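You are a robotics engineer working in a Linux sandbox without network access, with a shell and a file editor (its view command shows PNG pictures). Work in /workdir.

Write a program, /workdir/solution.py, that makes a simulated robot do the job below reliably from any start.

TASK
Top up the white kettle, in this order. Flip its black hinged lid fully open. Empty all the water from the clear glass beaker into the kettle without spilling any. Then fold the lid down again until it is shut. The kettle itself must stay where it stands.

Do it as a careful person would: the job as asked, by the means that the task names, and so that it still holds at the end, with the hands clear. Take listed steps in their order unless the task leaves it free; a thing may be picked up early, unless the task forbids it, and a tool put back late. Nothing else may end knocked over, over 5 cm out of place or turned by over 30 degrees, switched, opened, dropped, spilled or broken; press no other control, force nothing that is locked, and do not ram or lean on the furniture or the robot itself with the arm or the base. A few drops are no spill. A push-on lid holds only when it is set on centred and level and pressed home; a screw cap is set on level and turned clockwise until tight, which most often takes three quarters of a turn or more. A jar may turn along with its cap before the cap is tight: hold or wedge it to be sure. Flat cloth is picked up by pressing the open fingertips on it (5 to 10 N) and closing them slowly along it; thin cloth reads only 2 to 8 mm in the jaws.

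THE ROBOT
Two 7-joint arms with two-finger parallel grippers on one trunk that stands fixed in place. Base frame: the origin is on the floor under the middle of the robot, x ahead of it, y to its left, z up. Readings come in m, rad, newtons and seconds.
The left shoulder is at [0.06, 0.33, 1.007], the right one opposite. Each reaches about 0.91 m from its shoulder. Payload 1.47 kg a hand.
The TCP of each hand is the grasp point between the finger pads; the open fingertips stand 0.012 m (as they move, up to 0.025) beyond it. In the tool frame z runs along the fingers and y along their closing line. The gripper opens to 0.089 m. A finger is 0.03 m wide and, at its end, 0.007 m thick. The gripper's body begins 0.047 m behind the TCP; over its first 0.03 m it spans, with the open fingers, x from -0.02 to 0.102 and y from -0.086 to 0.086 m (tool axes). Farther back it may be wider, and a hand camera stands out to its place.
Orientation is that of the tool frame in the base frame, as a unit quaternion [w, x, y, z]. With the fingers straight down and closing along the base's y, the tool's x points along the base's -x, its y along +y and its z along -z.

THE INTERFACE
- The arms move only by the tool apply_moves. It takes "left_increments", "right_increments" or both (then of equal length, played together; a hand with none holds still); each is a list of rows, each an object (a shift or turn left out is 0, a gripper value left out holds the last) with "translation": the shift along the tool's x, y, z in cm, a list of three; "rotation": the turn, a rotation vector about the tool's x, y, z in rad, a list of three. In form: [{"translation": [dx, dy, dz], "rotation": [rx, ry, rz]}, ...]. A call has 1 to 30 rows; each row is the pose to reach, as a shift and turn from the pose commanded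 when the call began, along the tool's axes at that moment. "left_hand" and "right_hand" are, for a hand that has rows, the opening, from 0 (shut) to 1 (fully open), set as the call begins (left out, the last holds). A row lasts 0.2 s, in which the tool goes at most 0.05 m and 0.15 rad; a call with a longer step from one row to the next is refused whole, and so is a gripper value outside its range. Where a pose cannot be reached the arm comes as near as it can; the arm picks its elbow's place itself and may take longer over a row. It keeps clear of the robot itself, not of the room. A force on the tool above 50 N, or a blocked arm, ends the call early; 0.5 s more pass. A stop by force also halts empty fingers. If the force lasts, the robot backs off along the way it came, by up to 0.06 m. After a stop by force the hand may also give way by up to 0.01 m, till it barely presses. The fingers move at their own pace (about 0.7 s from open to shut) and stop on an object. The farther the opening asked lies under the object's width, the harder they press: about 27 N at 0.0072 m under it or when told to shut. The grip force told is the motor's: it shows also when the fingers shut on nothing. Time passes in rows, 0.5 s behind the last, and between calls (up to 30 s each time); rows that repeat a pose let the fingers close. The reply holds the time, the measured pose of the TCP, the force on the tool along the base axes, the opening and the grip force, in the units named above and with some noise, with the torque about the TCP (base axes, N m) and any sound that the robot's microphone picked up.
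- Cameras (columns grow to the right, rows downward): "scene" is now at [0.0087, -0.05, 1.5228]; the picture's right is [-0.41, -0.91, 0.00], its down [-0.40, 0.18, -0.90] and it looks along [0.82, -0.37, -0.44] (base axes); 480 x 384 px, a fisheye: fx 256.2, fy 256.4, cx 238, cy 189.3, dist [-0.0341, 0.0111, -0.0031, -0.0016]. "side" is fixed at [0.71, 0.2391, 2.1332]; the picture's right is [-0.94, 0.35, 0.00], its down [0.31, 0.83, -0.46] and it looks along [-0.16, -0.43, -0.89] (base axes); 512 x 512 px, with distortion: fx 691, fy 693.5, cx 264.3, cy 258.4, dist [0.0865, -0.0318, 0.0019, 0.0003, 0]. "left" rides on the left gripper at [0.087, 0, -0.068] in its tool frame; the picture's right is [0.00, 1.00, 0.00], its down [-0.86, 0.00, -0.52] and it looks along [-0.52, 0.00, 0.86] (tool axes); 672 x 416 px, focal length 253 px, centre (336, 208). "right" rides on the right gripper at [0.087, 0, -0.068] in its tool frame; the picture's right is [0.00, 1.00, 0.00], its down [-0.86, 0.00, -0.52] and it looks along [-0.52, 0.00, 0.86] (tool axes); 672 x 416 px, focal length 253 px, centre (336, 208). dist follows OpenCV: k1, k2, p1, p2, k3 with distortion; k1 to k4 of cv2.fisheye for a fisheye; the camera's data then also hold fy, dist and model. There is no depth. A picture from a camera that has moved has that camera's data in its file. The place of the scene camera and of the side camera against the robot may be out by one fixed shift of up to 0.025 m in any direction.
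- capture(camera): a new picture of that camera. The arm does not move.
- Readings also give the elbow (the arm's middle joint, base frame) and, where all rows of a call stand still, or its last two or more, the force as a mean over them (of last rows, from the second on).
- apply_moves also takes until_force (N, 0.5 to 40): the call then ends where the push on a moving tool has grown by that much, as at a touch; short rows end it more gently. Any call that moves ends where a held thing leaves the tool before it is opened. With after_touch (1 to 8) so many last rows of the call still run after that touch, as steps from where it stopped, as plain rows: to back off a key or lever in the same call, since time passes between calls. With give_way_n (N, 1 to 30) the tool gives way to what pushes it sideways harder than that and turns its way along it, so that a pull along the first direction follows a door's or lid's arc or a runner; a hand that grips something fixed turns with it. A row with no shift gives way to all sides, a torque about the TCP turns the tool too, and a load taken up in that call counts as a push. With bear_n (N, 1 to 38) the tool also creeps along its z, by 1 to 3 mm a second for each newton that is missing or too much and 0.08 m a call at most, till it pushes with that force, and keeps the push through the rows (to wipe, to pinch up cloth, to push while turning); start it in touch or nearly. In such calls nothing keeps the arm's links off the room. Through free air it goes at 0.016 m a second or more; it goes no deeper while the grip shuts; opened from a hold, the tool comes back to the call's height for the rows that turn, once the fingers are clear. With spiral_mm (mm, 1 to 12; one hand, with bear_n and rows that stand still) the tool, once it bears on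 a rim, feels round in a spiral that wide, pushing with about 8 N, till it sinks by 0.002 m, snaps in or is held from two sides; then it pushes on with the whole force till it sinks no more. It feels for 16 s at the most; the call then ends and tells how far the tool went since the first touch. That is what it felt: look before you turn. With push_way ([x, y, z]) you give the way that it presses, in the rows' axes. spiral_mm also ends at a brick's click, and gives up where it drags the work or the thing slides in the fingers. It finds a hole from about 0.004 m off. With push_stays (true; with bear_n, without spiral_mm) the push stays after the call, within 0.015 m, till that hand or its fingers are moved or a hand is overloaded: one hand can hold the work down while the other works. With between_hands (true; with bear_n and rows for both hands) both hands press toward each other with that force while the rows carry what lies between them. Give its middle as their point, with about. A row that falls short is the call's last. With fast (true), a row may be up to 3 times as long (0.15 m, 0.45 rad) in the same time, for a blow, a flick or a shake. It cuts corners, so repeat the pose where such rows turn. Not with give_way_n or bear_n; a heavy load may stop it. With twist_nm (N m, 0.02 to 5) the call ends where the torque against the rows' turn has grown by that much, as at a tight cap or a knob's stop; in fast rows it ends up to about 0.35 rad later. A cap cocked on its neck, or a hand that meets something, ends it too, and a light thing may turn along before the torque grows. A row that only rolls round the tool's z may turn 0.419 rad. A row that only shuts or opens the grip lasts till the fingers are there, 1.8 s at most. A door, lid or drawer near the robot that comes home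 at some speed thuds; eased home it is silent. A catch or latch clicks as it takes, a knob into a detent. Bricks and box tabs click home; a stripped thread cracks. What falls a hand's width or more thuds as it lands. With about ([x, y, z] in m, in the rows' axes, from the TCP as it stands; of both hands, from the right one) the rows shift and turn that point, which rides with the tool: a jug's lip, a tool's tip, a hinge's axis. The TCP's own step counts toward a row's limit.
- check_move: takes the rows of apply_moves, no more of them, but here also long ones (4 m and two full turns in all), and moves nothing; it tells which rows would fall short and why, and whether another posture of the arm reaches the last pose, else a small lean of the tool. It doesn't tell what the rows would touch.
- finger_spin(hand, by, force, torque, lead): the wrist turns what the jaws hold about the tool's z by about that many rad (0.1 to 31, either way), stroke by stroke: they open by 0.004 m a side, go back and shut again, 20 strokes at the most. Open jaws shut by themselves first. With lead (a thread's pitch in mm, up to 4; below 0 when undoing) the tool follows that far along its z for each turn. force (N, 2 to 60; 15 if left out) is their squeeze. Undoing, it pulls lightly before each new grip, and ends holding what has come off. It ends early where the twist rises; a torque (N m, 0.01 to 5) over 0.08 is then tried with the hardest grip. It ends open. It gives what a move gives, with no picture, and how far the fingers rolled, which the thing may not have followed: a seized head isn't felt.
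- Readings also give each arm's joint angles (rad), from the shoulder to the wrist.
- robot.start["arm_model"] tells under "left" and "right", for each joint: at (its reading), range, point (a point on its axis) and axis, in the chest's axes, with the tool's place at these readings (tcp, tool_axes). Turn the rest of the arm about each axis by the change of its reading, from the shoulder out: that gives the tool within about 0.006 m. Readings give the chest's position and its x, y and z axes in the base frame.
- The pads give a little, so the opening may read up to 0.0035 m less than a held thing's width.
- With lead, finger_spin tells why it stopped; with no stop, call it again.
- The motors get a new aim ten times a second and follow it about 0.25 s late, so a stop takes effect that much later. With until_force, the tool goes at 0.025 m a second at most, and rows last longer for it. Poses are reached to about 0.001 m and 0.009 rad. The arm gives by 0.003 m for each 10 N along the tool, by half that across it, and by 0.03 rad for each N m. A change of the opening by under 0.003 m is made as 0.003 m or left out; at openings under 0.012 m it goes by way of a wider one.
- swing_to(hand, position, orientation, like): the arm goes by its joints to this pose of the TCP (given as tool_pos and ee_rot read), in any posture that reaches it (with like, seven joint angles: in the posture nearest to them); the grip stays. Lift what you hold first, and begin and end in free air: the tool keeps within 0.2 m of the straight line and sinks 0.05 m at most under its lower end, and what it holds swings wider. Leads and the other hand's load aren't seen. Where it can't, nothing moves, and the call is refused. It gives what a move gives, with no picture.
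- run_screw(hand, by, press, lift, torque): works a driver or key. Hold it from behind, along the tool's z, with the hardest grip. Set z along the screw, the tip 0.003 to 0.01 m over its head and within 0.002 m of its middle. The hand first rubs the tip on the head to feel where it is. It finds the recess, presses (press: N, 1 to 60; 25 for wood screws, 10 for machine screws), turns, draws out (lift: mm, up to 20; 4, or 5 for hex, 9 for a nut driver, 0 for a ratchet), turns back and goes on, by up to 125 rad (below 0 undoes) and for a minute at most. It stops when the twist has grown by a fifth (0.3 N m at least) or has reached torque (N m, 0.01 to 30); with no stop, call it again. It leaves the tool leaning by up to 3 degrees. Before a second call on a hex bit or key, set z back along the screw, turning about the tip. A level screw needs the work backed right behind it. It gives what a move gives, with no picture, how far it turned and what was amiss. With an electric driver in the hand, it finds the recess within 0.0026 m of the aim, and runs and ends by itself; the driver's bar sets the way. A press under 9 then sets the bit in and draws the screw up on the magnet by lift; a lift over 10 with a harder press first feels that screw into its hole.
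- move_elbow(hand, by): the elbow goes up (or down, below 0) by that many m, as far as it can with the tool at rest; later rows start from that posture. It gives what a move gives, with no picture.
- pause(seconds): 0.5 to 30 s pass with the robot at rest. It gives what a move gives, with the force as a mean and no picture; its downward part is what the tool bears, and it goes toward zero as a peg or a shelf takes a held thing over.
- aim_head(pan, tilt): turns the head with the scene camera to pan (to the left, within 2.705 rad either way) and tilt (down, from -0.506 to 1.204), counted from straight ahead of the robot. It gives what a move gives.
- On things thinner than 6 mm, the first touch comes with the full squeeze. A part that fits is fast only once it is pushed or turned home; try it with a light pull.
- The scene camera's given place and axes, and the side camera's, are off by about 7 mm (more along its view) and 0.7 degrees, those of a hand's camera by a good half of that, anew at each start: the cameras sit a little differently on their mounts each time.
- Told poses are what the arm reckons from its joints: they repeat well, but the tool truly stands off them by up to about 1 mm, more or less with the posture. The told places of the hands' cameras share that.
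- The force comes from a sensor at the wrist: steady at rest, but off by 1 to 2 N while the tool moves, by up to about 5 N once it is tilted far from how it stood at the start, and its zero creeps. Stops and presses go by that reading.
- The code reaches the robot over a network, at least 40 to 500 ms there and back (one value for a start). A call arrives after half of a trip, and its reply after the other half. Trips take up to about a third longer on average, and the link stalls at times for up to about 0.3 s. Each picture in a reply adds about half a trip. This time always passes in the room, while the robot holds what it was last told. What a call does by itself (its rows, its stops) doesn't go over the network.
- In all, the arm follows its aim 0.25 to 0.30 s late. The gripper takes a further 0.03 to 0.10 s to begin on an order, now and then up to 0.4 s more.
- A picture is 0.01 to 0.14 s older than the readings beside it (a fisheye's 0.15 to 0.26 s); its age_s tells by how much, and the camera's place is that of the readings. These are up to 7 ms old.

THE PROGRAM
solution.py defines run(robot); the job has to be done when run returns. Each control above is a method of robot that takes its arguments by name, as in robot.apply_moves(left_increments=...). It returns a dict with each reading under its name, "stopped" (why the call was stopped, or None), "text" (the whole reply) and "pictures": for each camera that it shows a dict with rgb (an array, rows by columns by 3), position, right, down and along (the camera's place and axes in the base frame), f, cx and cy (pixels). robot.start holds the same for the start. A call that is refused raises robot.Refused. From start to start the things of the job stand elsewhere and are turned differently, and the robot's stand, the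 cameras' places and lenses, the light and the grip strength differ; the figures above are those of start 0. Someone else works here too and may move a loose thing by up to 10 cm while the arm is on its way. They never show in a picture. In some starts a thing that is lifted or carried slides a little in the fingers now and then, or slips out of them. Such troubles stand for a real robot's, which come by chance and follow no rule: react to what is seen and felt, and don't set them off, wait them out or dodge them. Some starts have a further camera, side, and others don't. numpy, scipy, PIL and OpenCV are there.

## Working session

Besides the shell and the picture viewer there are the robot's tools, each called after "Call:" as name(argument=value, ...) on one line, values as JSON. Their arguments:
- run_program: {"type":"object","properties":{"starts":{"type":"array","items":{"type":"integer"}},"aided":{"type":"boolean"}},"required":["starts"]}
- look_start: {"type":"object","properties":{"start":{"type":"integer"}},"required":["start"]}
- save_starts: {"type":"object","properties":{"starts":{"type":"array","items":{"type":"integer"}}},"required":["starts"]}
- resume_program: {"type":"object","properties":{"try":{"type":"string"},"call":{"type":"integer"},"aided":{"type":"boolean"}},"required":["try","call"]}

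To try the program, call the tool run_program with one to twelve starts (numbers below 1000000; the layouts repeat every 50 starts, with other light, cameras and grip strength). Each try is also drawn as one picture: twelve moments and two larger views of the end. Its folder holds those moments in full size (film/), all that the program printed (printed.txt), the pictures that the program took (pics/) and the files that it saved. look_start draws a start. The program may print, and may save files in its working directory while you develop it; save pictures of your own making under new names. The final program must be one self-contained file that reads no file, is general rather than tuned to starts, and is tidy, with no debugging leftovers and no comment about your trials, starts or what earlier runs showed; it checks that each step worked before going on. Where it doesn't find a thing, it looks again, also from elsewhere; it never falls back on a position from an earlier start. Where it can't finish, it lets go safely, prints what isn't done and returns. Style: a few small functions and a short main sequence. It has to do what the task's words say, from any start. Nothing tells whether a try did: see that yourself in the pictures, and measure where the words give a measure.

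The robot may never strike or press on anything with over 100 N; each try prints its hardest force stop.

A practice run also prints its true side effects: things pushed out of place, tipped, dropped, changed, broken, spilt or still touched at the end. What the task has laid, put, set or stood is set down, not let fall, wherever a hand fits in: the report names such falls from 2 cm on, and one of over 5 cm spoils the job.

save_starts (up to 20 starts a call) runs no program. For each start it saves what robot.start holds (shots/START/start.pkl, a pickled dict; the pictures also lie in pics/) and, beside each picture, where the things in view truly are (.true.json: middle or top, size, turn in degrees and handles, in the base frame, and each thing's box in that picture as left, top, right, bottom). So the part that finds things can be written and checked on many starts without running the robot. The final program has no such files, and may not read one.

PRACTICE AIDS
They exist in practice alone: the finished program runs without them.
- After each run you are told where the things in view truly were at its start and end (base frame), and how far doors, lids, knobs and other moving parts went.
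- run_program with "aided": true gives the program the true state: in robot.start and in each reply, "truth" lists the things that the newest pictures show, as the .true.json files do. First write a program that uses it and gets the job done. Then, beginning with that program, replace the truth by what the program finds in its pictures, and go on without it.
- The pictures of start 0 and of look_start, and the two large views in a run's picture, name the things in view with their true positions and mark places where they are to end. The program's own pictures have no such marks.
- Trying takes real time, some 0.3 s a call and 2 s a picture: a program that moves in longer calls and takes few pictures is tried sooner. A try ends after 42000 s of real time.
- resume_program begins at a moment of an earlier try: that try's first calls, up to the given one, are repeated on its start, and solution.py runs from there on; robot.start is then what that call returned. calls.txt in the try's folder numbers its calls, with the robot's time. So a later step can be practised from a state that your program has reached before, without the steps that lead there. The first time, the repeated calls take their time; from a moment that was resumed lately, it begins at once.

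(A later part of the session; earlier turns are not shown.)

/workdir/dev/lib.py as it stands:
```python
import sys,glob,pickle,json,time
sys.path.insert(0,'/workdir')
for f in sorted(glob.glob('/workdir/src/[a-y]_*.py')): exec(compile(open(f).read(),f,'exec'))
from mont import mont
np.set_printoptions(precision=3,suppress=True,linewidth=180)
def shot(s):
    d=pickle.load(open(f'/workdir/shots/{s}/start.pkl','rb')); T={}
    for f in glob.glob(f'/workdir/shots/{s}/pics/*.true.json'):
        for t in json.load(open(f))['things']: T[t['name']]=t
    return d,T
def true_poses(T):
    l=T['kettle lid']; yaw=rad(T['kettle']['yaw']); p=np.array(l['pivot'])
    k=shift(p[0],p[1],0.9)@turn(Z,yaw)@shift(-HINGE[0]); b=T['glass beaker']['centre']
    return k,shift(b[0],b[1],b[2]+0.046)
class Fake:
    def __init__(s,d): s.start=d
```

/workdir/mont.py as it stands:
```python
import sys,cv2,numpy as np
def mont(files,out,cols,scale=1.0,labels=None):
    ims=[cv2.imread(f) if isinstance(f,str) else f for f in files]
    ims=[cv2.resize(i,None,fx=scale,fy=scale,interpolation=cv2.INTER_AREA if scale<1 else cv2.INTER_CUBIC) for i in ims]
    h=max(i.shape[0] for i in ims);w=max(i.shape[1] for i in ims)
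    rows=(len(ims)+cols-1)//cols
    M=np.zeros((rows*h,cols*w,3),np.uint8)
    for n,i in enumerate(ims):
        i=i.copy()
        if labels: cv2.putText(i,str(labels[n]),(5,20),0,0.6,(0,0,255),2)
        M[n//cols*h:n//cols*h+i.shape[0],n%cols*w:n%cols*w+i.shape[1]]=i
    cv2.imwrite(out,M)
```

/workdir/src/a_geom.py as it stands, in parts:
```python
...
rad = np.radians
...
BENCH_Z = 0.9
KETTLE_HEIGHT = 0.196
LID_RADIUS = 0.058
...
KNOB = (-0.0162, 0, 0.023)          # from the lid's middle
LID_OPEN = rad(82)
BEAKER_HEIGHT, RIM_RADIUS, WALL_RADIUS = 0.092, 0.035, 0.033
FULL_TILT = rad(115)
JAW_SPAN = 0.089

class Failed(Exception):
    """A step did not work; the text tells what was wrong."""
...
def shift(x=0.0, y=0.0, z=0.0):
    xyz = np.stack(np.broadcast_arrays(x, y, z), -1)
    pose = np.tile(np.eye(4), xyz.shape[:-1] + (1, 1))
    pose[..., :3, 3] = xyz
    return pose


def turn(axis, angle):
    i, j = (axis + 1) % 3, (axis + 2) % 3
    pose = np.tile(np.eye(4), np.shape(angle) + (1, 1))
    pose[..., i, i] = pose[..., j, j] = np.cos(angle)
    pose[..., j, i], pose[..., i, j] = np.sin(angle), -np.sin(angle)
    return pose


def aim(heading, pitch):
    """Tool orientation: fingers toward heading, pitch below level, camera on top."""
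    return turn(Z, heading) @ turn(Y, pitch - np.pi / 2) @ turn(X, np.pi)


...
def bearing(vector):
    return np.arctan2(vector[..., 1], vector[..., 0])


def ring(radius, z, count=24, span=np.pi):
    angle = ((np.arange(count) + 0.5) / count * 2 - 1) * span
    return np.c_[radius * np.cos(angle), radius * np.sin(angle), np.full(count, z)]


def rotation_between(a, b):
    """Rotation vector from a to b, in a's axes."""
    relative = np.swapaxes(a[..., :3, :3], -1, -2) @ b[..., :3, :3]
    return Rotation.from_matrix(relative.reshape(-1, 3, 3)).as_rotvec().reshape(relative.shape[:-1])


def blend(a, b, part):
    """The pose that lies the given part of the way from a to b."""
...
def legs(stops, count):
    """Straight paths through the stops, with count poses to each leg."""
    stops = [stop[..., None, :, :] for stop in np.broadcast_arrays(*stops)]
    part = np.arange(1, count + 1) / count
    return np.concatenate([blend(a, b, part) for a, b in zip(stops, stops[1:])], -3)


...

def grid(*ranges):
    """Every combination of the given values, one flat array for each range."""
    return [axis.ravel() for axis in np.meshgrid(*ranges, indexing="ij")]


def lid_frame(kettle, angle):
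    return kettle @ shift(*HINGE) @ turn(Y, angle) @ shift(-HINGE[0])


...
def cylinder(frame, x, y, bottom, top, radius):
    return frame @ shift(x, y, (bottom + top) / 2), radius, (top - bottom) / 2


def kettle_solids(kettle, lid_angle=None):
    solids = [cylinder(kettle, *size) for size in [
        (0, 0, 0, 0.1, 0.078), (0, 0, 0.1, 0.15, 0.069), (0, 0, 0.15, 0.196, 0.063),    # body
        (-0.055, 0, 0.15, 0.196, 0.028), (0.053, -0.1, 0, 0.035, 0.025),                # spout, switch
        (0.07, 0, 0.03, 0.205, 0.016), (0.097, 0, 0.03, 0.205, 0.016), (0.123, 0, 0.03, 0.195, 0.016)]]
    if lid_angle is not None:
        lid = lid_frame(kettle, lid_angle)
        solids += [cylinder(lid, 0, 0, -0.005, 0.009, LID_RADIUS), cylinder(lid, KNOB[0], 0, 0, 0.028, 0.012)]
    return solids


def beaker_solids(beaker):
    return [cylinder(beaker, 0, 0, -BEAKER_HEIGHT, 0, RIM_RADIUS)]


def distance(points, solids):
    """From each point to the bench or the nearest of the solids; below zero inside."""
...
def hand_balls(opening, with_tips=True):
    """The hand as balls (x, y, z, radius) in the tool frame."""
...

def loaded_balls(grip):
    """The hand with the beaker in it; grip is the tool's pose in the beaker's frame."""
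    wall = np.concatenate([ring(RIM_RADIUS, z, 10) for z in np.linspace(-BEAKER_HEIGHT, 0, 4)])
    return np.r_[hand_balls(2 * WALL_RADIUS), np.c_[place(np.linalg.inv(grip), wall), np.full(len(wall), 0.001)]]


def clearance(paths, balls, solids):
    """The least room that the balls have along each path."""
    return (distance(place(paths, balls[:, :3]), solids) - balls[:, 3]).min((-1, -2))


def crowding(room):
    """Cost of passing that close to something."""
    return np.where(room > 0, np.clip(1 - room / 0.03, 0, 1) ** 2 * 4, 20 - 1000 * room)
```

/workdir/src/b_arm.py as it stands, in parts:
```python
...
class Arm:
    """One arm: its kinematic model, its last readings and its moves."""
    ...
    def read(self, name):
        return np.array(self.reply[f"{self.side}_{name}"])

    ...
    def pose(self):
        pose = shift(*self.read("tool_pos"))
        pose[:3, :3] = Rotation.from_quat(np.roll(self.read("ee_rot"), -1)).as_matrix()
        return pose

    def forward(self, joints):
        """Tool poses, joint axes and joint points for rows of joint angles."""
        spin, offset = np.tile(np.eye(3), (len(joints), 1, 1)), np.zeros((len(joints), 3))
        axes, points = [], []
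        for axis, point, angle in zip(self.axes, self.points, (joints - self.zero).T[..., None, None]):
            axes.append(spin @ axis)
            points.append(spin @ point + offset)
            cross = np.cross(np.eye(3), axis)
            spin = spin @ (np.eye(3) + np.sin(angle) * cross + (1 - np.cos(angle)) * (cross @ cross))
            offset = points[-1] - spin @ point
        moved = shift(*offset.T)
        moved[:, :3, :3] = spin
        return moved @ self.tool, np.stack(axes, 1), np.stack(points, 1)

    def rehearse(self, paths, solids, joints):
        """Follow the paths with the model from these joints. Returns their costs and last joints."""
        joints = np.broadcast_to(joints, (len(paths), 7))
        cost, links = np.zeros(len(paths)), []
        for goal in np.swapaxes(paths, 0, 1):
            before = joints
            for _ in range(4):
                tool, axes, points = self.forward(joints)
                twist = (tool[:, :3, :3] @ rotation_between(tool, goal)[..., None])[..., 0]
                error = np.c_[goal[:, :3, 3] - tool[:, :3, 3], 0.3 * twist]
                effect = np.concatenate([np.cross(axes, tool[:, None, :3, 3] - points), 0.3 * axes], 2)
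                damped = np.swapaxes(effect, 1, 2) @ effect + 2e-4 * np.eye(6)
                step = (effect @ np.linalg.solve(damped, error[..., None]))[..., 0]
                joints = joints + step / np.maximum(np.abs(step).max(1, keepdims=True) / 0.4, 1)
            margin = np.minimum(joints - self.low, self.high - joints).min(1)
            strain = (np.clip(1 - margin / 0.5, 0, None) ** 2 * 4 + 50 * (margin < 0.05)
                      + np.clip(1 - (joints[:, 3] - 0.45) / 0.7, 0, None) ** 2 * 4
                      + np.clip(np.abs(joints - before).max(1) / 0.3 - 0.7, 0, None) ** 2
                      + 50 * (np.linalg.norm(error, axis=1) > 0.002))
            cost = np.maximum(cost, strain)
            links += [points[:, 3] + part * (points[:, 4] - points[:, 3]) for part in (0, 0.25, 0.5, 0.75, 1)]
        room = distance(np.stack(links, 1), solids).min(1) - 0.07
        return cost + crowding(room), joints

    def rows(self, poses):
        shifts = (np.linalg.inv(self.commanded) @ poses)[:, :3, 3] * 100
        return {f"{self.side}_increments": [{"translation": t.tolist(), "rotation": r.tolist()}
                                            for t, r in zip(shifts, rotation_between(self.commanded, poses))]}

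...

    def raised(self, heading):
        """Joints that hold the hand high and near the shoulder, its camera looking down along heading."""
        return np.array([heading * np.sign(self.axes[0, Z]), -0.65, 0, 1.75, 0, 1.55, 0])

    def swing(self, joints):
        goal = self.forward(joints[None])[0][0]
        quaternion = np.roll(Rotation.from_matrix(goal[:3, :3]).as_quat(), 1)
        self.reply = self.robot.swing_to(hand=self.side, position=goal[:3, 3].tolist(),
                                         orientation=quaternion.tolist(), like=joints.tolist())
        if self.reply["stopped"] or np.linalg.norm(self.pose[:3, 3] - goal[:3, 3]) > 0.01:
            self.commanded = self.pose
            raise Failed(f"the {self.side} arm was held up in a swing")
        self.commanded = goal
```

```bash
cd /workdir; python3 - <<'E'
s=open('src/a_geom.py').read()
s=s.replace("FULL_TILT = rad(115)","FIRST_TILT, FULL_TILT = rad(25), rad(112)")
s=s.replace("BEAKER_HEIGHT, RIM_RADIUS, WALL_RADIUS = 0.092, 0.035, 0.033","BEAKER_HEIGHT, BEAKER_RADIUS = 0.092, 0.035")
s=s.replace("RIM_RADIUS","BEAKER_RADIUS")
s=s.replace("solids += [cylinder(lid, 0, 0, -0.005, 0.009, LID_RADIUS), cylinder(lid, KNOB[0], 0, 0, 0.028, 0.012)]",
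"""solids += [cylinder(lid, *size) for size in [
            (0.014, 0, -0.005, 0.003, 0.056), (-0.015, 0.027, -0.005, 0.003, 0.028),
            (-0.015, -0.027, -0.005, 0.003, 0.028), (KNOB[0], 0, 0, 0.028, 0.012)]]""")
i=s.index("def loaded_balls"); j=s.index("def clearance")
s=s[:i]+'''def glass_balls():
    """The beaker's wall as small balls in its own frame."""
    wall = np.concatenate([ring(BEAKER_RADIUS, z, 12) for z in np.linspace(-BEAKER_HEIGHT, 0, 5)])
    return np.c_[wall, np.full(len(wall), 0.002)]


'''+s[j:]
s=s.replace("return np.where(room > 0, np.clip(1 - room / 0.03, 0, 1) ** 2 * 4, 20 - 1000 * room)","return 4 * np.clip(1 - room / 0.03, 0, 1) ** 2 + 1000 * np.clip(0.006 - room, 0, None)")
i=s.index("def grid("); j=s.index("def lid_frame")
s=s[:i]+s[j:]
open('src/a_geom.py','w').write(s)
s=open('src/b_arm.py').read()
i=s.index("    def rehearse"); j=s.index("    def rows")
s=s[:i]+'''    def rehearse(self, paths, solids, joints):
        """Follow the paths with the model, from these joints. Returns what each costs in
        nearness to the arm's limits, in sudden joint turns and in room for the forearm."""
        joints = np.broadcast_to(joints, (len(paths), 7))
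        cost, forearm = np.zeros(len(paths)), []
        for goal in np.swapaxes(paths, 0, 1):
            before, errors = joints, []
            for _ in range(4):
                tool, axes, points = self.forward(joints)
                twist = (tool[:, :3, :3] @ rotation_between(tool, goal)[..., None])[..., 0]
                error = np.c_[goal[:, :3, 3] - tool[:, :3, 3], 0.3 * twist]
                errors.append(np.linalg.norm(error, axis=1))
                effect = np.concatenate([np.cross(axes, tool[:, None, :3, 3] - points), 0.3 * axes], 2)
                damped = np.swapaxes(effect, 1, 2) @ effect + 2e-4 * np.eye(6)
                step = (effect @ np.linalg.solve(damped, error[..., None]))[..., 0]
                joints = joints + step / np.maximum(np.abs(step).max(1, keepdims=True) / 0.4, 1)
            margin = np.minimum(joints - self.low, self.high - joints).min(1)
            rush = np.abs(joints - before).max(1) / (errors[0] + 0.01)
            stretch = np.clip((1.15 - joints[:, 3]) / 0.7, 0, 1)
            cost = np.maximum(cost, 8 * np.clip(1 - margin / 0.5, 0, 2) ** 2 + 8 * stretch ** 2
                              + 0.15 * np.clip(rush - 6, 0, 6) ** 2 + 500 * np.clip(errors[-1] - 0.002, 0, None))
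            forearm += [points[:, 3] + part * (points[:, 4] - points[:, 3]) for part in (0, 0.25, 0.5, 0.75, 1)]
        return cost + crowding(distance(np.stack(forearm, 1), solids).min(1) - 0.065)

'''+s[j:]
s=s.replace("-0.65, 0, 1.75, 0, 1.55, 0]","-0.75, 0, 1.9, 0, 1.05, 0]")
open('src/b_arm.py','w').write(s)
E
cat > src/c_plan.py <<'E'
# ---------------------------------------------------------------- planning

def search(cost_of, bounds, guess=None):
    """The cheapest settings within the bounds, as (cost, settings), by sampling round the best so far."""
    low, high = np.array(bounds).T
    random = np.random.default_rng(0)
    tries = random.uniform(low, high, (900, len(low)))
    if guess is not None:
        tries[:300] = np.clip(guess + random.normal(size=(300, len(low))) * 0.03 * (high - low), low, high)
    for spread in (0.15, 0.12, 0.09, 0.07, 0.05, 0.035, 0.025):
        best = tries[np.argsort(cost_of(tries.T))[:20]]
        near = np.repeat(best, 10, 0) + random.normal(size=(200, len(low))) * spread * (high - low)
        tries = np.clip(np.r_[best, near], low, high)
    cost = cost_of(tries.T)
    return cost.min(), tries[cost.argmin()]


def lifted(pose, height):
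    return shift(z=np.maximum(height - pose[..., Z, 3], 0)) @ pose


LID_BOUNDS = [(-4, 4), (0, 1.65), (0, 1.65), (0.05, 0.6)]


def knob_hold(kettle, style, angle):
    """Tool pose on the knob with the lid at angle. The style gives the fingers' heading over the lid
    and their pitch with it shut and open: the knob pivots between the pads by the difference."""
    heading, shut, opened, _ = style
    pitch = shut + (opened - shut) * angle / LID_OPEN
    return lid_frame(kettle, angle) @ shift(*KNOB) @ aim(heading, pitch) @ shift(0.006, 0, -0.019)


def knob_route(home, kettle, style, angle):
    """The stops from home to the knob."""
    hold = knob_hold(kettle, style, angle)
    near = shift(*0.02 * lid_frame(kettle, angle)[:3, Z]) @ hold @ shift(z=-0.04)
    return [home, blend(lifted(near @ shift(z=-0.03), 1.2 + 0.1 * np.sin(angle)), home, style[3]), near, hold]


def plan_lid(arm, kettle, start, end, others):
    """The best style for this arm to take the lid from start to end, as (cost, style)."""
    joints, home = arm.raised(kettle)

    def cost_of(style):
        come, leave = legs(knob_route(home, kettle, style, start), 4), legs(knob_route(home, kettle, style, end)[::-1], 4)
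        angles = np.linspace(start, end, 8)
        arc = np.stack([knob_hold(kettle, style, angle) for angle in angles], 1)
        near = np.min([clearance(arc[:, [i]], hand_balls(0.055, False), kettle_solids(kettle, angle) + others)
                       for i, angle in enumerate(angles)], 0)
        far = np.minimum(clearance(come[:, :8], hand_balls(JAW_SPAN), kettle_solids(kettle, start) + others),
                         clearance(leave[:, 3:], hand_balls(0.055), kettle_solids(kettle, end) + others))
        strain = arm.rehearse(np.concatenate([come, arc, leave], 1), kettle_solids(kettle) + others, joints)
        return strain + crowding(near + 0.004) + crowding(far) + 3 * (style[1] - style[2]) ** 2

    return search(cost_of, LID_BOUNDS)


POUR_BOUNDS = [(-2, 2), (-1, 1), (-1.8, 1.8), (0.015, 0.15), (-0.018, -0.004), (-0.15, 0.15), (-0.15, 0.15), (0, 0.12)]
GRASP_BOUNDS = [(-1.2, 1.2), (rad(20), rad(42))]


def tipped(arm, kettle, style, tilt):
    """Pose of the beaker with its lip over the kettle's mouth. The style gives the hand's heading, its
    swivel while tipping, the lip's place on the rim, its least height and its shift toward the spout."""
    facing, swivel, lip, least, aside = style[:5]
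    heading = bearing(kettle[:3, 3] - arm.shoulder) + facing + lip + swivel * (tilt / rad(70) - 1)
    height = np.maximum(least, 0.016 + min(0.05 / np.tan(tilt), BEAKER_HEIGHT * np.cos(tilt)))
    throw = STREAM_SPEED * np.sqrt(2 * height / 9.81)
    mouth = kettle @ shift(aside, 0, KETTLE_HEIGHT + height) @ turn(Z, heading - bearing(kettle[:3, X]))
    return mouth @ shift(-throw / 2) @ turn(Y, tilt) @ shift(-BEAKER_RADIUS) @ turn(Z, -lip)


def carry_route(arm, beaker, kettle, style):
    """The beaker's stops from its place on the bench to the start of the pour."""
    first = tipped(arm, kettle, style, FIRST_TILT)
    high = lifted(beaker, BENCH_Z + KETTLE_HEIGHT + BEAKER_HEIGHT + 0.02 + style[7])
    level = first @ turn(Z, style[2]) @ turn(Y, -FIRST_TILT) @ turn(Z, -style[2])
    return [beaker, high, lifted(shift(style[5], style[6]) @ level, high[..., Z, 3]), first]


def pour_cost(arm, joints, come, beaker, grip, kettle, style, others):
    """Cost of going along come, then carrying the beaker to the kettle and tipping it."""
    pour = np.stack([tipped(arm, kettle, style, tilt) for tilt in np.linspace(FIRST_TILT, FULL_TILT, 9)[1:]], 1)
    stops = carry_route(arm, beaker, kettle, style)
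    glass = np.concatenate([legs(stops[:2], 3), legs(stops[1:3], 6), legs(stops[2:], 3), pour], 1)
    tool, solids = glass @ grip[..., None, :, :], kettle_solids(kettle, LID_OPEN) + others
    room = np.minimum(clearance(tool[:, 2:], hand_balls(2 * BEAKER_RADIUS), solids),
                      clearance(glass[:, 2:], glass_balls(), solids))
    strain = arm.rehearse(np.concatenate(come + [tool], 1), solids, joints)
    return strain + crowding(room) + 40 * style[3] + 0.5 * style[1] ** 2 + 3 * np.hypot(style[5], style[6]) + 3 * style[7]


def plan_pour(arm, beaker, grip, kettle, others, guess):
    """The best style to pour from the beaker that the arm holds, as (cost, style)."""
    joints = arm.read("joint angles")
    return search(lambda style: pour_cost(arm, joints, [], beaker, grip, kettle, style, others), POUR_BOUNDS, guess)


def grasp(arm, beaker, facing, pitch):
    """The beaker's pose turned with its x away from the hand, and the tool's pose in that frame."""
    turned = shift(*beaker[:3, 3]) @ turn(Z, bearing(beaker[:3, 3] - arm.shoulder) + facing)
    return turned, shift(z=-0.038) @ aim(0, pitch) @ shift(z=-0.001)


def grasp_route(home, hold):
    near = shift(z=0.02) @ hold @ shift(z=-0.085)
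    return [home, blend(lifted(near, 1.2), home, 0.15), near, hold]


def plan_grasp(arm, beaker, kettle, others):
    """The best way for this arm to take the beaker and pour, as (cost, facing, pitch and pouring style)."""
    joints, home = arm.raised(beaker)

    def cost_of(settings):
        turned, grip = grasp(arm, beaker, *settings[:2])
        come = legs(grasp_route(home, turned @ grip), 4)
        room = clearance(come, hand_balls(JAW_SPAN), kettle_solids(kettle, LID_OPEN) + others)
        return (crowding(room + 0.005) + 0.3 * settings[0] ** 2
                + pour_cost(arm, joints, [come], turned, grip, kettle, settings[2:], others))

    return search(cost_of, GRASP_BOUNDS + POUR_BOUNDS)


E
python3 - <<'E'
s=open('/workdir/src/b_arm.py').read()
i=s.index("    def raised"); j=s.index("    def swing")
s=s[:i]+'''    def raised(self, toward):
        """Joints and tool pose with the hand high and near the shoulder, looking at a pose or along a heading."""
        heading = bearing(toward[:3, 3] - self.shoulder) if np.ndim(toward) else toward
        joints = np.array([heading * np.sign(self.axes[0, Z]), -0.75, 0, 1.9, 0, 1.05, 0])
        return joints, self.forward(joints[None])[0][0]

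    def go_home(self, toward):
        joints, goal = self.raised(toward)
        quaternion = np.roll(Rotation.from_matrix(goal[:3, :3]).as_quat(), 1)
        self.reply = self.robot.swing_to(hand=self.side, position=goal[:3, 3].tolist(),
                                         orientation=quaternion.tolist(), like=joints.tolist())
        self.commanded = goal
        if self.reply["stopped"] or np.linalg.norm(self.pose[:3, 3] - goal[:3, 3]) > 0.01:
            self.commanded = self.pose
            raise Failed(f"the {self.side} arm was held up in a swing")


'''
open('/workdir/src/b_arm.py','w').write(s)
s=open('/workdir/src/a_geom.py').read()
s=s.replace("JAW_SPAN = 0.089","STREAM_SPEED = 0.28                 # m/s, as the water leaves the lip\nJAW_SPAN = 0.089")
open('/workdir/src/a_geom.py','w').write(s)
E
cat > dev/tplan.py <<'E'
exec(open('/workdir/dev/lib.py').read())
for s in range(int(sys.argv[1]),40,2):
    d,T=shot(s); K,B=true_poses(T); out=f'{s:2d} yaw {T["kettle"]["yaw"]:4.0f} '
    t=time.time(); arms=[Arm(Fake(d),x) for x in('left','right')]
    for a0,a1 in((0,LID_OPEN),(LID_OPEN,0)):
        R=[plan_lid(a,K,a0,a1,beaker_solids(B)) for a in arms]; i=np.argmin([r[0] for r in R]); out+=f'| {"LR"[i]} {R[i][0]:4.1f} '+','.join(f'{v:.0f}' for v in np.degrees(R[i][1][:3]))
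    t1=time.time()-t
    R=[plan_grasp(a,B,K,[]) for a in arms]; i=np.argmin([r[0] for r in R]); x=R[i][1]
    out+=f'|| {"LR"[i]} {R[i][0]:4.1f} '+','.join(f'{v:.0f}' for v in np.degrees(x[:5]))+f' H{x[5]:.3f} ox{x[6]:.3f}'
    print(out,f'{t1:.0f} {time.time()-t-t1:.0f}',flush=True)
E
python3 -c "
exec(open('dev/lib.py').read())
a=Arm(Fake(shot(0)[0]),'right'); print(a.raised(0)[1])"
export OMP_NUM_THREADS=1; python3 dev/tplan.py 0 > /tmp/o0 & python3 dev/tplan.py 1 > /tmp/o1; wait; sort -n /tmp/o0 /tmp/o1
```

```text
[[ 0.589  0.     0.808  0.424]
 [ 0.    -1.     0.    -0.33 ]
 [ 0.808 -0.    -0.589  1.384]
 [ 0.     0.     0.     1.   ]]
 0 yaw   25 | L  0.0 -81,27,24| L  0.1 -86,21,20|| R  2.2 -19,25,-23,-10,-38 H0.028 ox-0.017 7 4
 1 yaw   -4 | R  2.2 90,32,3| R  1.6 85,3,3|| R  3.3 30,23,-44,-37,-48 H0.035 ox-0.016 7 4
 2 yaw  163 | R  0.1 -149,53,62| R  0.1 -65,27,27|| R  5.8 -15,21,21,4,54 H0.128 ox-0.013 7 5
 3 yaw   92 | R  0.0 -71,35,35| R  0.0 -78,33,33|| R  3.4 36,25,23,-5,-56 H0.029 ox-0.018 7 5
 4 yaw   69 | L  0.0 -66,37,37| L  0.0 -76,29,29|| R  3.2 -32,31,25,14,58 H0.039 ox-0.014 7 5
 5 yaw  -82 | L  0.0 68,33,33| L  0.0 70,32,32|| L  4.7 -2,24,-87,-1,100 H0.070 ox-0.014 7 5
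 6 yaw -168 | L  0.1 158,49,59| R  0.1 196,65,75|| R  5.9 35,21,58,-0,69 H0.136 ox-0.014 6 4
 7 yaw  162 | R  0.0 -166,61,61| R  0.0 -71,26,26|| R  5.5 -16,20,57,20,35 H0.119 ox-0.010 6 4
 8 yaw  105 | R  0.0 -76,36,36| L  0.0 -76,27,27|| R  4.7 -12,24,29,0,103 H0.107 ox-0.011 6 4
 9 yaw   29 | L  0.0 -80,30,27| L  0.1 -71,34,26|| R  2.3 25,25,42,-10,37 H0.019 ox-0.017 6 4
10 yaw -102 | L  0.0 68,44,44| L  0.0 65,39,39|| L  5.8 9,20,-55,2,-56 H0.126 ox-0.004 6 4
11 yaw -179 | R  0.3 -161,42,59| L  0.0 149,62,67|| R  6.9 40,27,12,-7,84 H0.149 ox-0.012 6 4
12 yaw   30 | L  0.2 -87,19,18| L  0.1 -87,20,20|| L  2.6 26,23,63,20,35 H0.029 ox-0.016 6 4
13 yaw   79 | L  0.0 -68,44,44| L  0.0 -69,53,53|| R  3.1 46,21,55,2,49 H0.034 ox-0.016 6 4
14 yaw   27 | L  0.0 -83,22,23| L  0.0 -80,24,24|| L  2.4 18,27,79,18,36 H0.029 ox-0.018 6 4
15 yaw -152 | L  0.0 151,60,62| L  0.0 60,26,24|| R  6.7 27,23,-57,-2,-86 H0.146 ox-0.011 6 4
16 yaw  100 | R  0.0 -59,35,34| R  0.0 -75,51,51|| R  2.4 18,25,93,17,43 H0.030 ox-0.013 6 4
17 yaw  -78 | L  0.0 17,54,54| L  0.0 44,29,29|| L  3.8 43,31,-100,18,20 H0.052 ox-0.018 6 4
18 yaw -148 | L  0.0 69,52,52| L  0.0 65,44,44|| R  6.4 -29,22,-44,22,-81 H0.141 ox-0.010 6 4
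19 yaw   90 | L  0.0 -71,40,40| L  0.0 -56,44,44|| R  3.5 -22,23,41,38,59 H0.038 ox-0.014 6 4
20 yaw  163 | L  0.1 200,61,71| L  0.1 -202,49,59|| L  6.4 -17,36,30,-16,73 H0.148 ox-0.018 6 4
21 yaw  106 | R  0.0 -50,33,34| R  0.0 -51,30,30|| R  4.2 -12,29,65,4,78 H0.067 ox-0.012 6 4
22 yaw  -87 | L  0.0 77,37,37| L  0.0 72,33,33|| R  6.3 39,23,-15,7,-71 H0.138 ox-0.010 6 4
23 yaw  104 | R  0.0 -47,33,33| R  0.0 -51,52,52|| R  3.9 -26,30,71,14,69 H0.057 ox-0.017 6 4
24 yaw  -73 | R  0.0 65,45,45| R  0.0 65,32,32|| L  3.2 -2,29,-59,-18,-40 H0.044 ox-0.018 6 4
25 yaw  109 | L  0.0 -72,45,45| L  0.0 -42,40,40|| L  4.9 -12,21,92,18,60 H0.110 ox-0.010 6 4
26 yaw   83 | L  0.0 -70,46,46| L  0.0 -62,47,47|| R  3.1 16,26,42,25,54 H0.029 ox-0.018 6 4
27 yaw -114 | L  0.0 36,62,62| L  0.0 51,24,24|| R  6.8 19,21,-22,20,-81 H0.147 ox-0.011 6 4
28 yaw  -69 | L  0.0 52,32,32| L  0.0 53,42,42|| L  3.9 32,20,-67,-4,-65 H0.053 ox-0.013 6 4
29 yaw -145 | L  0.0 -201,63,63| L  0.0 70,30,30|| L  5.8 19,20,-16,26,-59 H0.129 ox-0.012 6 4
30 yaw  178 | R  0.0 -174,59,61| R  0.0 -84,22,22|| R  5.9 -20,29,46,2,61 H0.141 ox-0.009 6 4
31 yaw   49 | L  0.0 -65,31,31| L  0.0 -67,34,34|| R  2.7 -21,31,43,4,39 H0.033 ox-0.017 6 4
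32 yaw  164 | L  0.2 -178,66,75| L  0.1 -171,64,71|| L  6.4 -10,31,62,7,71 H0.146 ox-0.014 6 4
33 yaw   23 | L  1.2 -98,10,7| L  1.4 -88,12,6|| L  2.5 -2,26,52,25,37 H0.028 ox-0.015 6 4
34 yaw  -23 | R  0.1 88,23,19| L  0.3 91,18,14|| L  2.3 46,21,2,11,34 H0.029 ox-0.018 6 4
35 yaw  107 | R  0.0 -79,34,34| R  0.0 -79,39,39|| R  3.5 -26,30,75,31,58 H0.044 ox-0.011 6 4
36 yaw  -14 | R  1.0 94,11,11| R  0.6 88,13,10|| R  2.7 -39,22,-45,-28,-38 H0.019 ox-0.014 6 4
37 yaw  144 | L  0.1 180,65,77| L  0.0 -85,27,23|| R  6.2 12,24,-5,12,86 H0.146 ox-0.011 6 4
38 yaw  170 | R  0.2 -156,44,59| L  0.3 144,49,67|| R  6.2 -1,26,9,-21,75 H0.144 ox-0.008 6 4
39 yaw   42 | L  0.0 -69,38,38| L  0.0 -59,32,32|| R  2.7 -36,35,39,26,40 H0.029 ox-0.018 6 4
```

```bash
cd /workdir; ls -la . src dev runs; cat src/a_geom.py
```

```text
.:
total 72
drwxr-xr-x  9 agent agent  4096 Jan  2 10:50 .
drwxr-xr-x 22 root  root   4096 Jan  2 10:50 ..
drwxr-xr-x  2 agent agent  4096 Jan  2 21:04 dev
-rwxr-xr-x  1 agent agent   140 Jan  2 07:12 mk.sh
-rw-r--r--  1 agent agent   625 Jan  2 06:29 mont.py
drwxr-xr-x  2 agent agent  4096 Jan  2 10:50 pics
drwxr-xr-x 10 agent agent  4096 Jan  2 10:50 runs
drwxr-xr-x 42 agent agent  4096 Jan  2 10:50 shots
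-rw-r--r--  1 agent agent 21941 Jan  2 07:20 solution.py
drwxr-xr-x  2 agent agent  4096 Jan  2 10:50 src
drwxr-xr-x  3 agent agent  4096 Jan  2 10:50 start0
-rw-r--r--  1 agent agent   703 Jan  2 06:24 summ.py
drwxr-xr-x  2 agent agent  4096 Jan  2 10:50 v

dev:
total 52
drwxr-xr-x 2 agent agent 4096 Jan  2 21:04 .
drwxr-xr-x 9 agent agent 4096 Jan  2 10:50 ..
-rw-r--r-- 1 agent agent 2672 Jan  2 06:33 base.py
-rw-r--r-- 1 agent agent  657 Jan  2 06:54 dbg.py
-rw-r--r-- 1 agent agent  908 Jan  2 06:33 e1.py
-rw-r--r-- 1 agent agent 1679 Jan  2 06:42 e2.py
-rw-r--r-- 1 agent agent 1944 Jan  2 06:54 e3.py
-rw-r--r-- 1 agent agent  975 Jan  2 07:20 e4.py
-rw-r--r-- 1 agent agent 1405 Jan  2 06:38 kin.py
-rw-r--r-- 1 agent agent  729 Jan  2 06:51 lib.py
-rw-r--r-- 1 agent agent 1578 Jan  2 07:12 model39.py
-rw-r--r-- 1 agent agent  744 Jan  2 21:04 tplan.py
-rw-r--r-- 1 agent agent 1124 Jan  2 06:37 vis.py

runs:
total 40
drwxr-xr-x 10 agent agent 4096 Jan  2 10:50 .
drwxr-xr-x  9 agent agent 4096 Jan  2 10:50 ..
drwxr-xr-x  2 agent agent 4096 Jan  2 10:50 003_start0
drwxr-xr-x  2 agent agent 4096 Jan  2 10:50 004_start0
drwxr-xr-x  2 agent agent 4096 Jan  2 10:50 005_start7
drwxr-xr-x  2 agent agent 4096 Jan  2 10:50 006_start7
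drwxr-xr-x  2 agent agent 4096 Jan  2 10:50 007_start7
drwxr-xr-x  2 agent agent 4096 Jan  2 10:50 008_start39
drwxr-xr-x  2 agent agent 4096 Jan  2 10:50 009_start39
drwxr-xr-x  2 agent agent 4096 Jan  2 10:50 010_start39

src:
total 32
drwxr-xr-x 2 agent agent 4096 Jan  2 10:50 .
drwxr-xr-x 9 agent agent 4096 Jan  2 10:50 ..
-rw-r--r-- 1 agent agent 6740 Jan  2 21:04 a_geom.py
-rw-r--r-- 1 agent agent 6600 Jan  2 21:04 b_arm.py
-rw-r--r-- 1 agent agent 6459 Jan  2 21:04 c_plan.py
"""Top up the kettle: open its lid, empty the beaker into it, shut the lid.

Poses are 4x4 matrices in the base frame, and most helpers take whole arrays of them.
The kettle's frame stands on the bench under the lid's middle, x toward the handle.
The beaker's frame lies in the middle of its rim, z up its axis.
"""
import itertools

import cv2
import numpy as np
from scipy import ndimage, optimize
from scipy.spatial.transform import Rotation

rad = np.radians
X, Y, Z = 0, 1, 2

BENCH_Z = 0.9
KETTLE_HEIGHT = 0.196
LID_RADIUS = 0.058
HINGE = (0.0582, 0, 0.199)          # in the kettle's frame
KNOB = (-0.0162, 0, 0.023)          # from the lid's middle
LID_OPEN = rad(82)
BEAKER_HEIGHT, BEAKER_RADIUS = 0.092, 0.035
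FIRST_TILT, FULL_TILT = rad(25), rad(112)
STREAM_SPEED = 0.28                 # m/s, as the water leaves the lip
JAW_SPAN = 0.089


class Failed(Exception):
    """A step did not work; the text tells what was wrong."""


# ---------------------------------------------------------------- geometry

def shift(x=0.0, y=0.0, z=0.0):
    xyz = np.stack(np.broadcast_arrays(x, y, z), -1)
    pose = np.tile(np.eye(4), xyz.shape[:-1] + (1, 1))
    pose[..., :3, 3] = xyz
    return pose


def turn(axis, angle):
    i, j = (axis + 1) % 3, (axis + 2) % 3
    pose = np.tile(np.eye(4), np.shape(angle) + (1, 1))
    pose[..., i, i] = pose[..., j, j] = np.cos(angle)
    pose[..., j, i], pose[..., i, j] = np.sin(angle), -np.sin(angle)
    return pose


def aim(heading, pitch):
    """Tool orientation: fingers toward heading, pitch below level, camera on top."""
    return turn(Z, heading) @ turn(Y, pitch - np.pi / 2) @ turn(X, np.pi)


def place(pose, points):
    return points @ np.swapaxes(pose[..., :3, :3], -1, -2) + pose[..., None, :3, 3]


def bearing(vector):
    return np.arctan2(vector[..., 1], vector[..., 0])


def ring(radius, z, count=24, span=np.pi):
    angle = ((np.arange(count) + 0.5) / count * 2 - 1) * span
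    return np.c_[radius * np.cos(angle), radius * np.sin(angle), np.full(count, z)]


def rotation_between(a, b):
    """Rotation vector from a to b, in a's axes."""
    relative = np.swapaxes(a[..., :3, :3], -1, -2) @ b[..., :3, :3]
    return Rotation.from_matrix(relative.reshape(-1, 3, 3)).as_rotvec().reshape(relative.shape[:-1])


def blend(a, b, part):
    """The pose that lies the given part of the way from a to b."""
    part = np.asarray(part)[..., None]
    vector = rotation_between(a, b) * part
    pose = shift(*np.moveaxis(a[..., :3, 3] * (1 - part) + b[..., :3, 3] * part, -1, 0))
    step = Rotation.from_rotvec(vector.reshape(-1, 3)).as_matrix()
    pose[..., :3, :3] = a[..., :3, :3] @ step.reshape(vector.shape + (3,))
    return pose


def legs(stops, count):
    """Straight paths through the stops, with count poses to each leg."""
    stops = [stop[..., None, :, :] for stop in np.broadcast_arrays(*stops)]
    part = np.arange(1, count + 1) / count
    return np.concatenate([blend(a, b, part) for a, b in zip(stops, stops[1:])], -3)


def eased(path, step, turn_step):
    """Rows along a path that start and stop softly and keep within the given steps."""
    length = np.maximum(np.linalg.norm(np.diff(path[:, :3, 3], axis=0), axis=1) / step,
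                        np.linalg.norm(rotation_between(path[:-1], path[1:]), axis=1) / turn_step)
    reached = np.r_[0, np.cumsum(length + 1e-9)]
    count = int(reached[-1]) + 3
    speed = np.minimum(np.minimum(np.arange(count) + 1, count - np.arange(count)), 3)
    index = np.interp(np.cumsum(speed) / speed.sum() * reached[-1], reached, np.arange(len(path)))
    low = np.minimum(index.astype(int), len(path) - 2)
    return blend(path[low], path[low + 1], index - low)


def lid_frame(kettle, angle):
    return kettle @ shift(*HINGE) @ turn(Y, angle) @ shift(-HINGE[0])


# ---------------------------------------------------------------- shapes to keep apart

def cylinder(frame, x, y, bottom, top, radius):
    return frame @ shift(x, y, (bottom + top) / 2), radius, (top - bottom) / 2


def kettle_solids(kettle, lid_angle=None):
    solids = [cylinder(kettle, *size) for size in [
        (0, 0, 0, 0.1, 0.078), (0, 0, 0.1, 0.15, 0.069), (0, 0, 0.15, 0.196, 0.063),    # body
        (-0.055, 0, 0.15, 0.196, 0.028), (0.053, -0.1, 0, 0.035, 0.025),                # spout, switch
        (0.07, 0, 0.03, 0.205, 0.016), (0.097, 0, 0.03, 0.205, 0.016), (0.123, 0, 0.03, 0.195, 0.016)]]
    if lid_angle is not None:
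        lid = lid_frame(kettle, lid_angle)
        solids += [cylinder(lid, *size) for size in [
            (0.014, 0, -0.005, 0.003, 0.056), (-0.015, 0.027, -0.005, 0.003, 0.028),
            (-0.015, -0.027, -0.005, 0.003, 0.028), (KNOB[0], 0, 0, 0.028, 0.012)]]
    return solids


def beaker_solids(beaker):
    return [cylinder(beaker, 0, 0, -BEAKER_HEIGHT, 0, BEAKER_RADIUS)]


def distance(points, solids):
    """From each point to the bench or the nearest of the solids; below zero inside."""
    flat = points.reshape(-1, 3).astype(np.float32)
    nearest = flat[:, 2] - BENCH_Z
    for frame, radius, half in solids:
        x, y, z = np.float32(frame[:3, :3].T) @ (flat - np.float32(frame[:3, 3])).T
        side, end = np.sqrt(x * x + y * y) - radius, np.abs(z) - half
        outside = np.sqrt(np.maximum(side, 0) ** 2 + np.maximum(end, 0) ** 2)
        nearest = np.minimum(nearest, outside + np.minimum(np.maximum(side, end), 0))
    return nearest.reshape(points.shape[:-1])


def hand_balls(opening, with_tips=True):
    """The hand as balls (x, y, z, radius) in the tool frame."""
    y = opening / 2
    tip = 0.055 * np.sqrt(1 - ((y - 0.009) / 0.055) ** 2) - 0.03
    half = [(0, y + 0.02, tip - 0.052, 0.02), (0, y / 2 + 0.036, tip / 2 - 0.078, 0.021),
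            (0, 0.022, -0.07, 0.024), (0, 0.02, -0.11, 0.038)]
    if with_tips:
        half += [(x, y + thick, tip - back, 0.008) for x in (-0.008, 0.008)
                 for thick, back in ((0.001, 0.006), (0.006, 0.025))]
    middle = [(0.087, 0, -0.07, 0.024), (0.06, 0, -0.105, 0.018), (0, 0, -0.15, 0.043),
              (0, 0, -0.2, 0.045), (0, 0, -0.25, 0.052)]
    return np.r_[half, np.array(half) * (1, -1, 1, 1), middle]


def glass_balls():
    """The beaker's wall as small balls in its own frame."""
    wall = np.concatenate([ring(BEAKER_RADIUS, z, 12) for z in np.linspace(-BEAKER_HEIGHT, 0, 5)])
    return np.c_[wall, np.full(len(wall), 0.002)]


def clearance(paths, balls, solids):
    """The least room that the balls have along each path."""
    return (distance(place(paths, balls[:, :3]), solids) - balls[:, 3]).min((-1, -2))


def crowding(room):
    """Cost of passing that close to something."""
    return 4 * np.clip(1 - room / 0.03, 0, 1) ** 2 + 1000 * np.clip(0.006 - room, 0, None)
```

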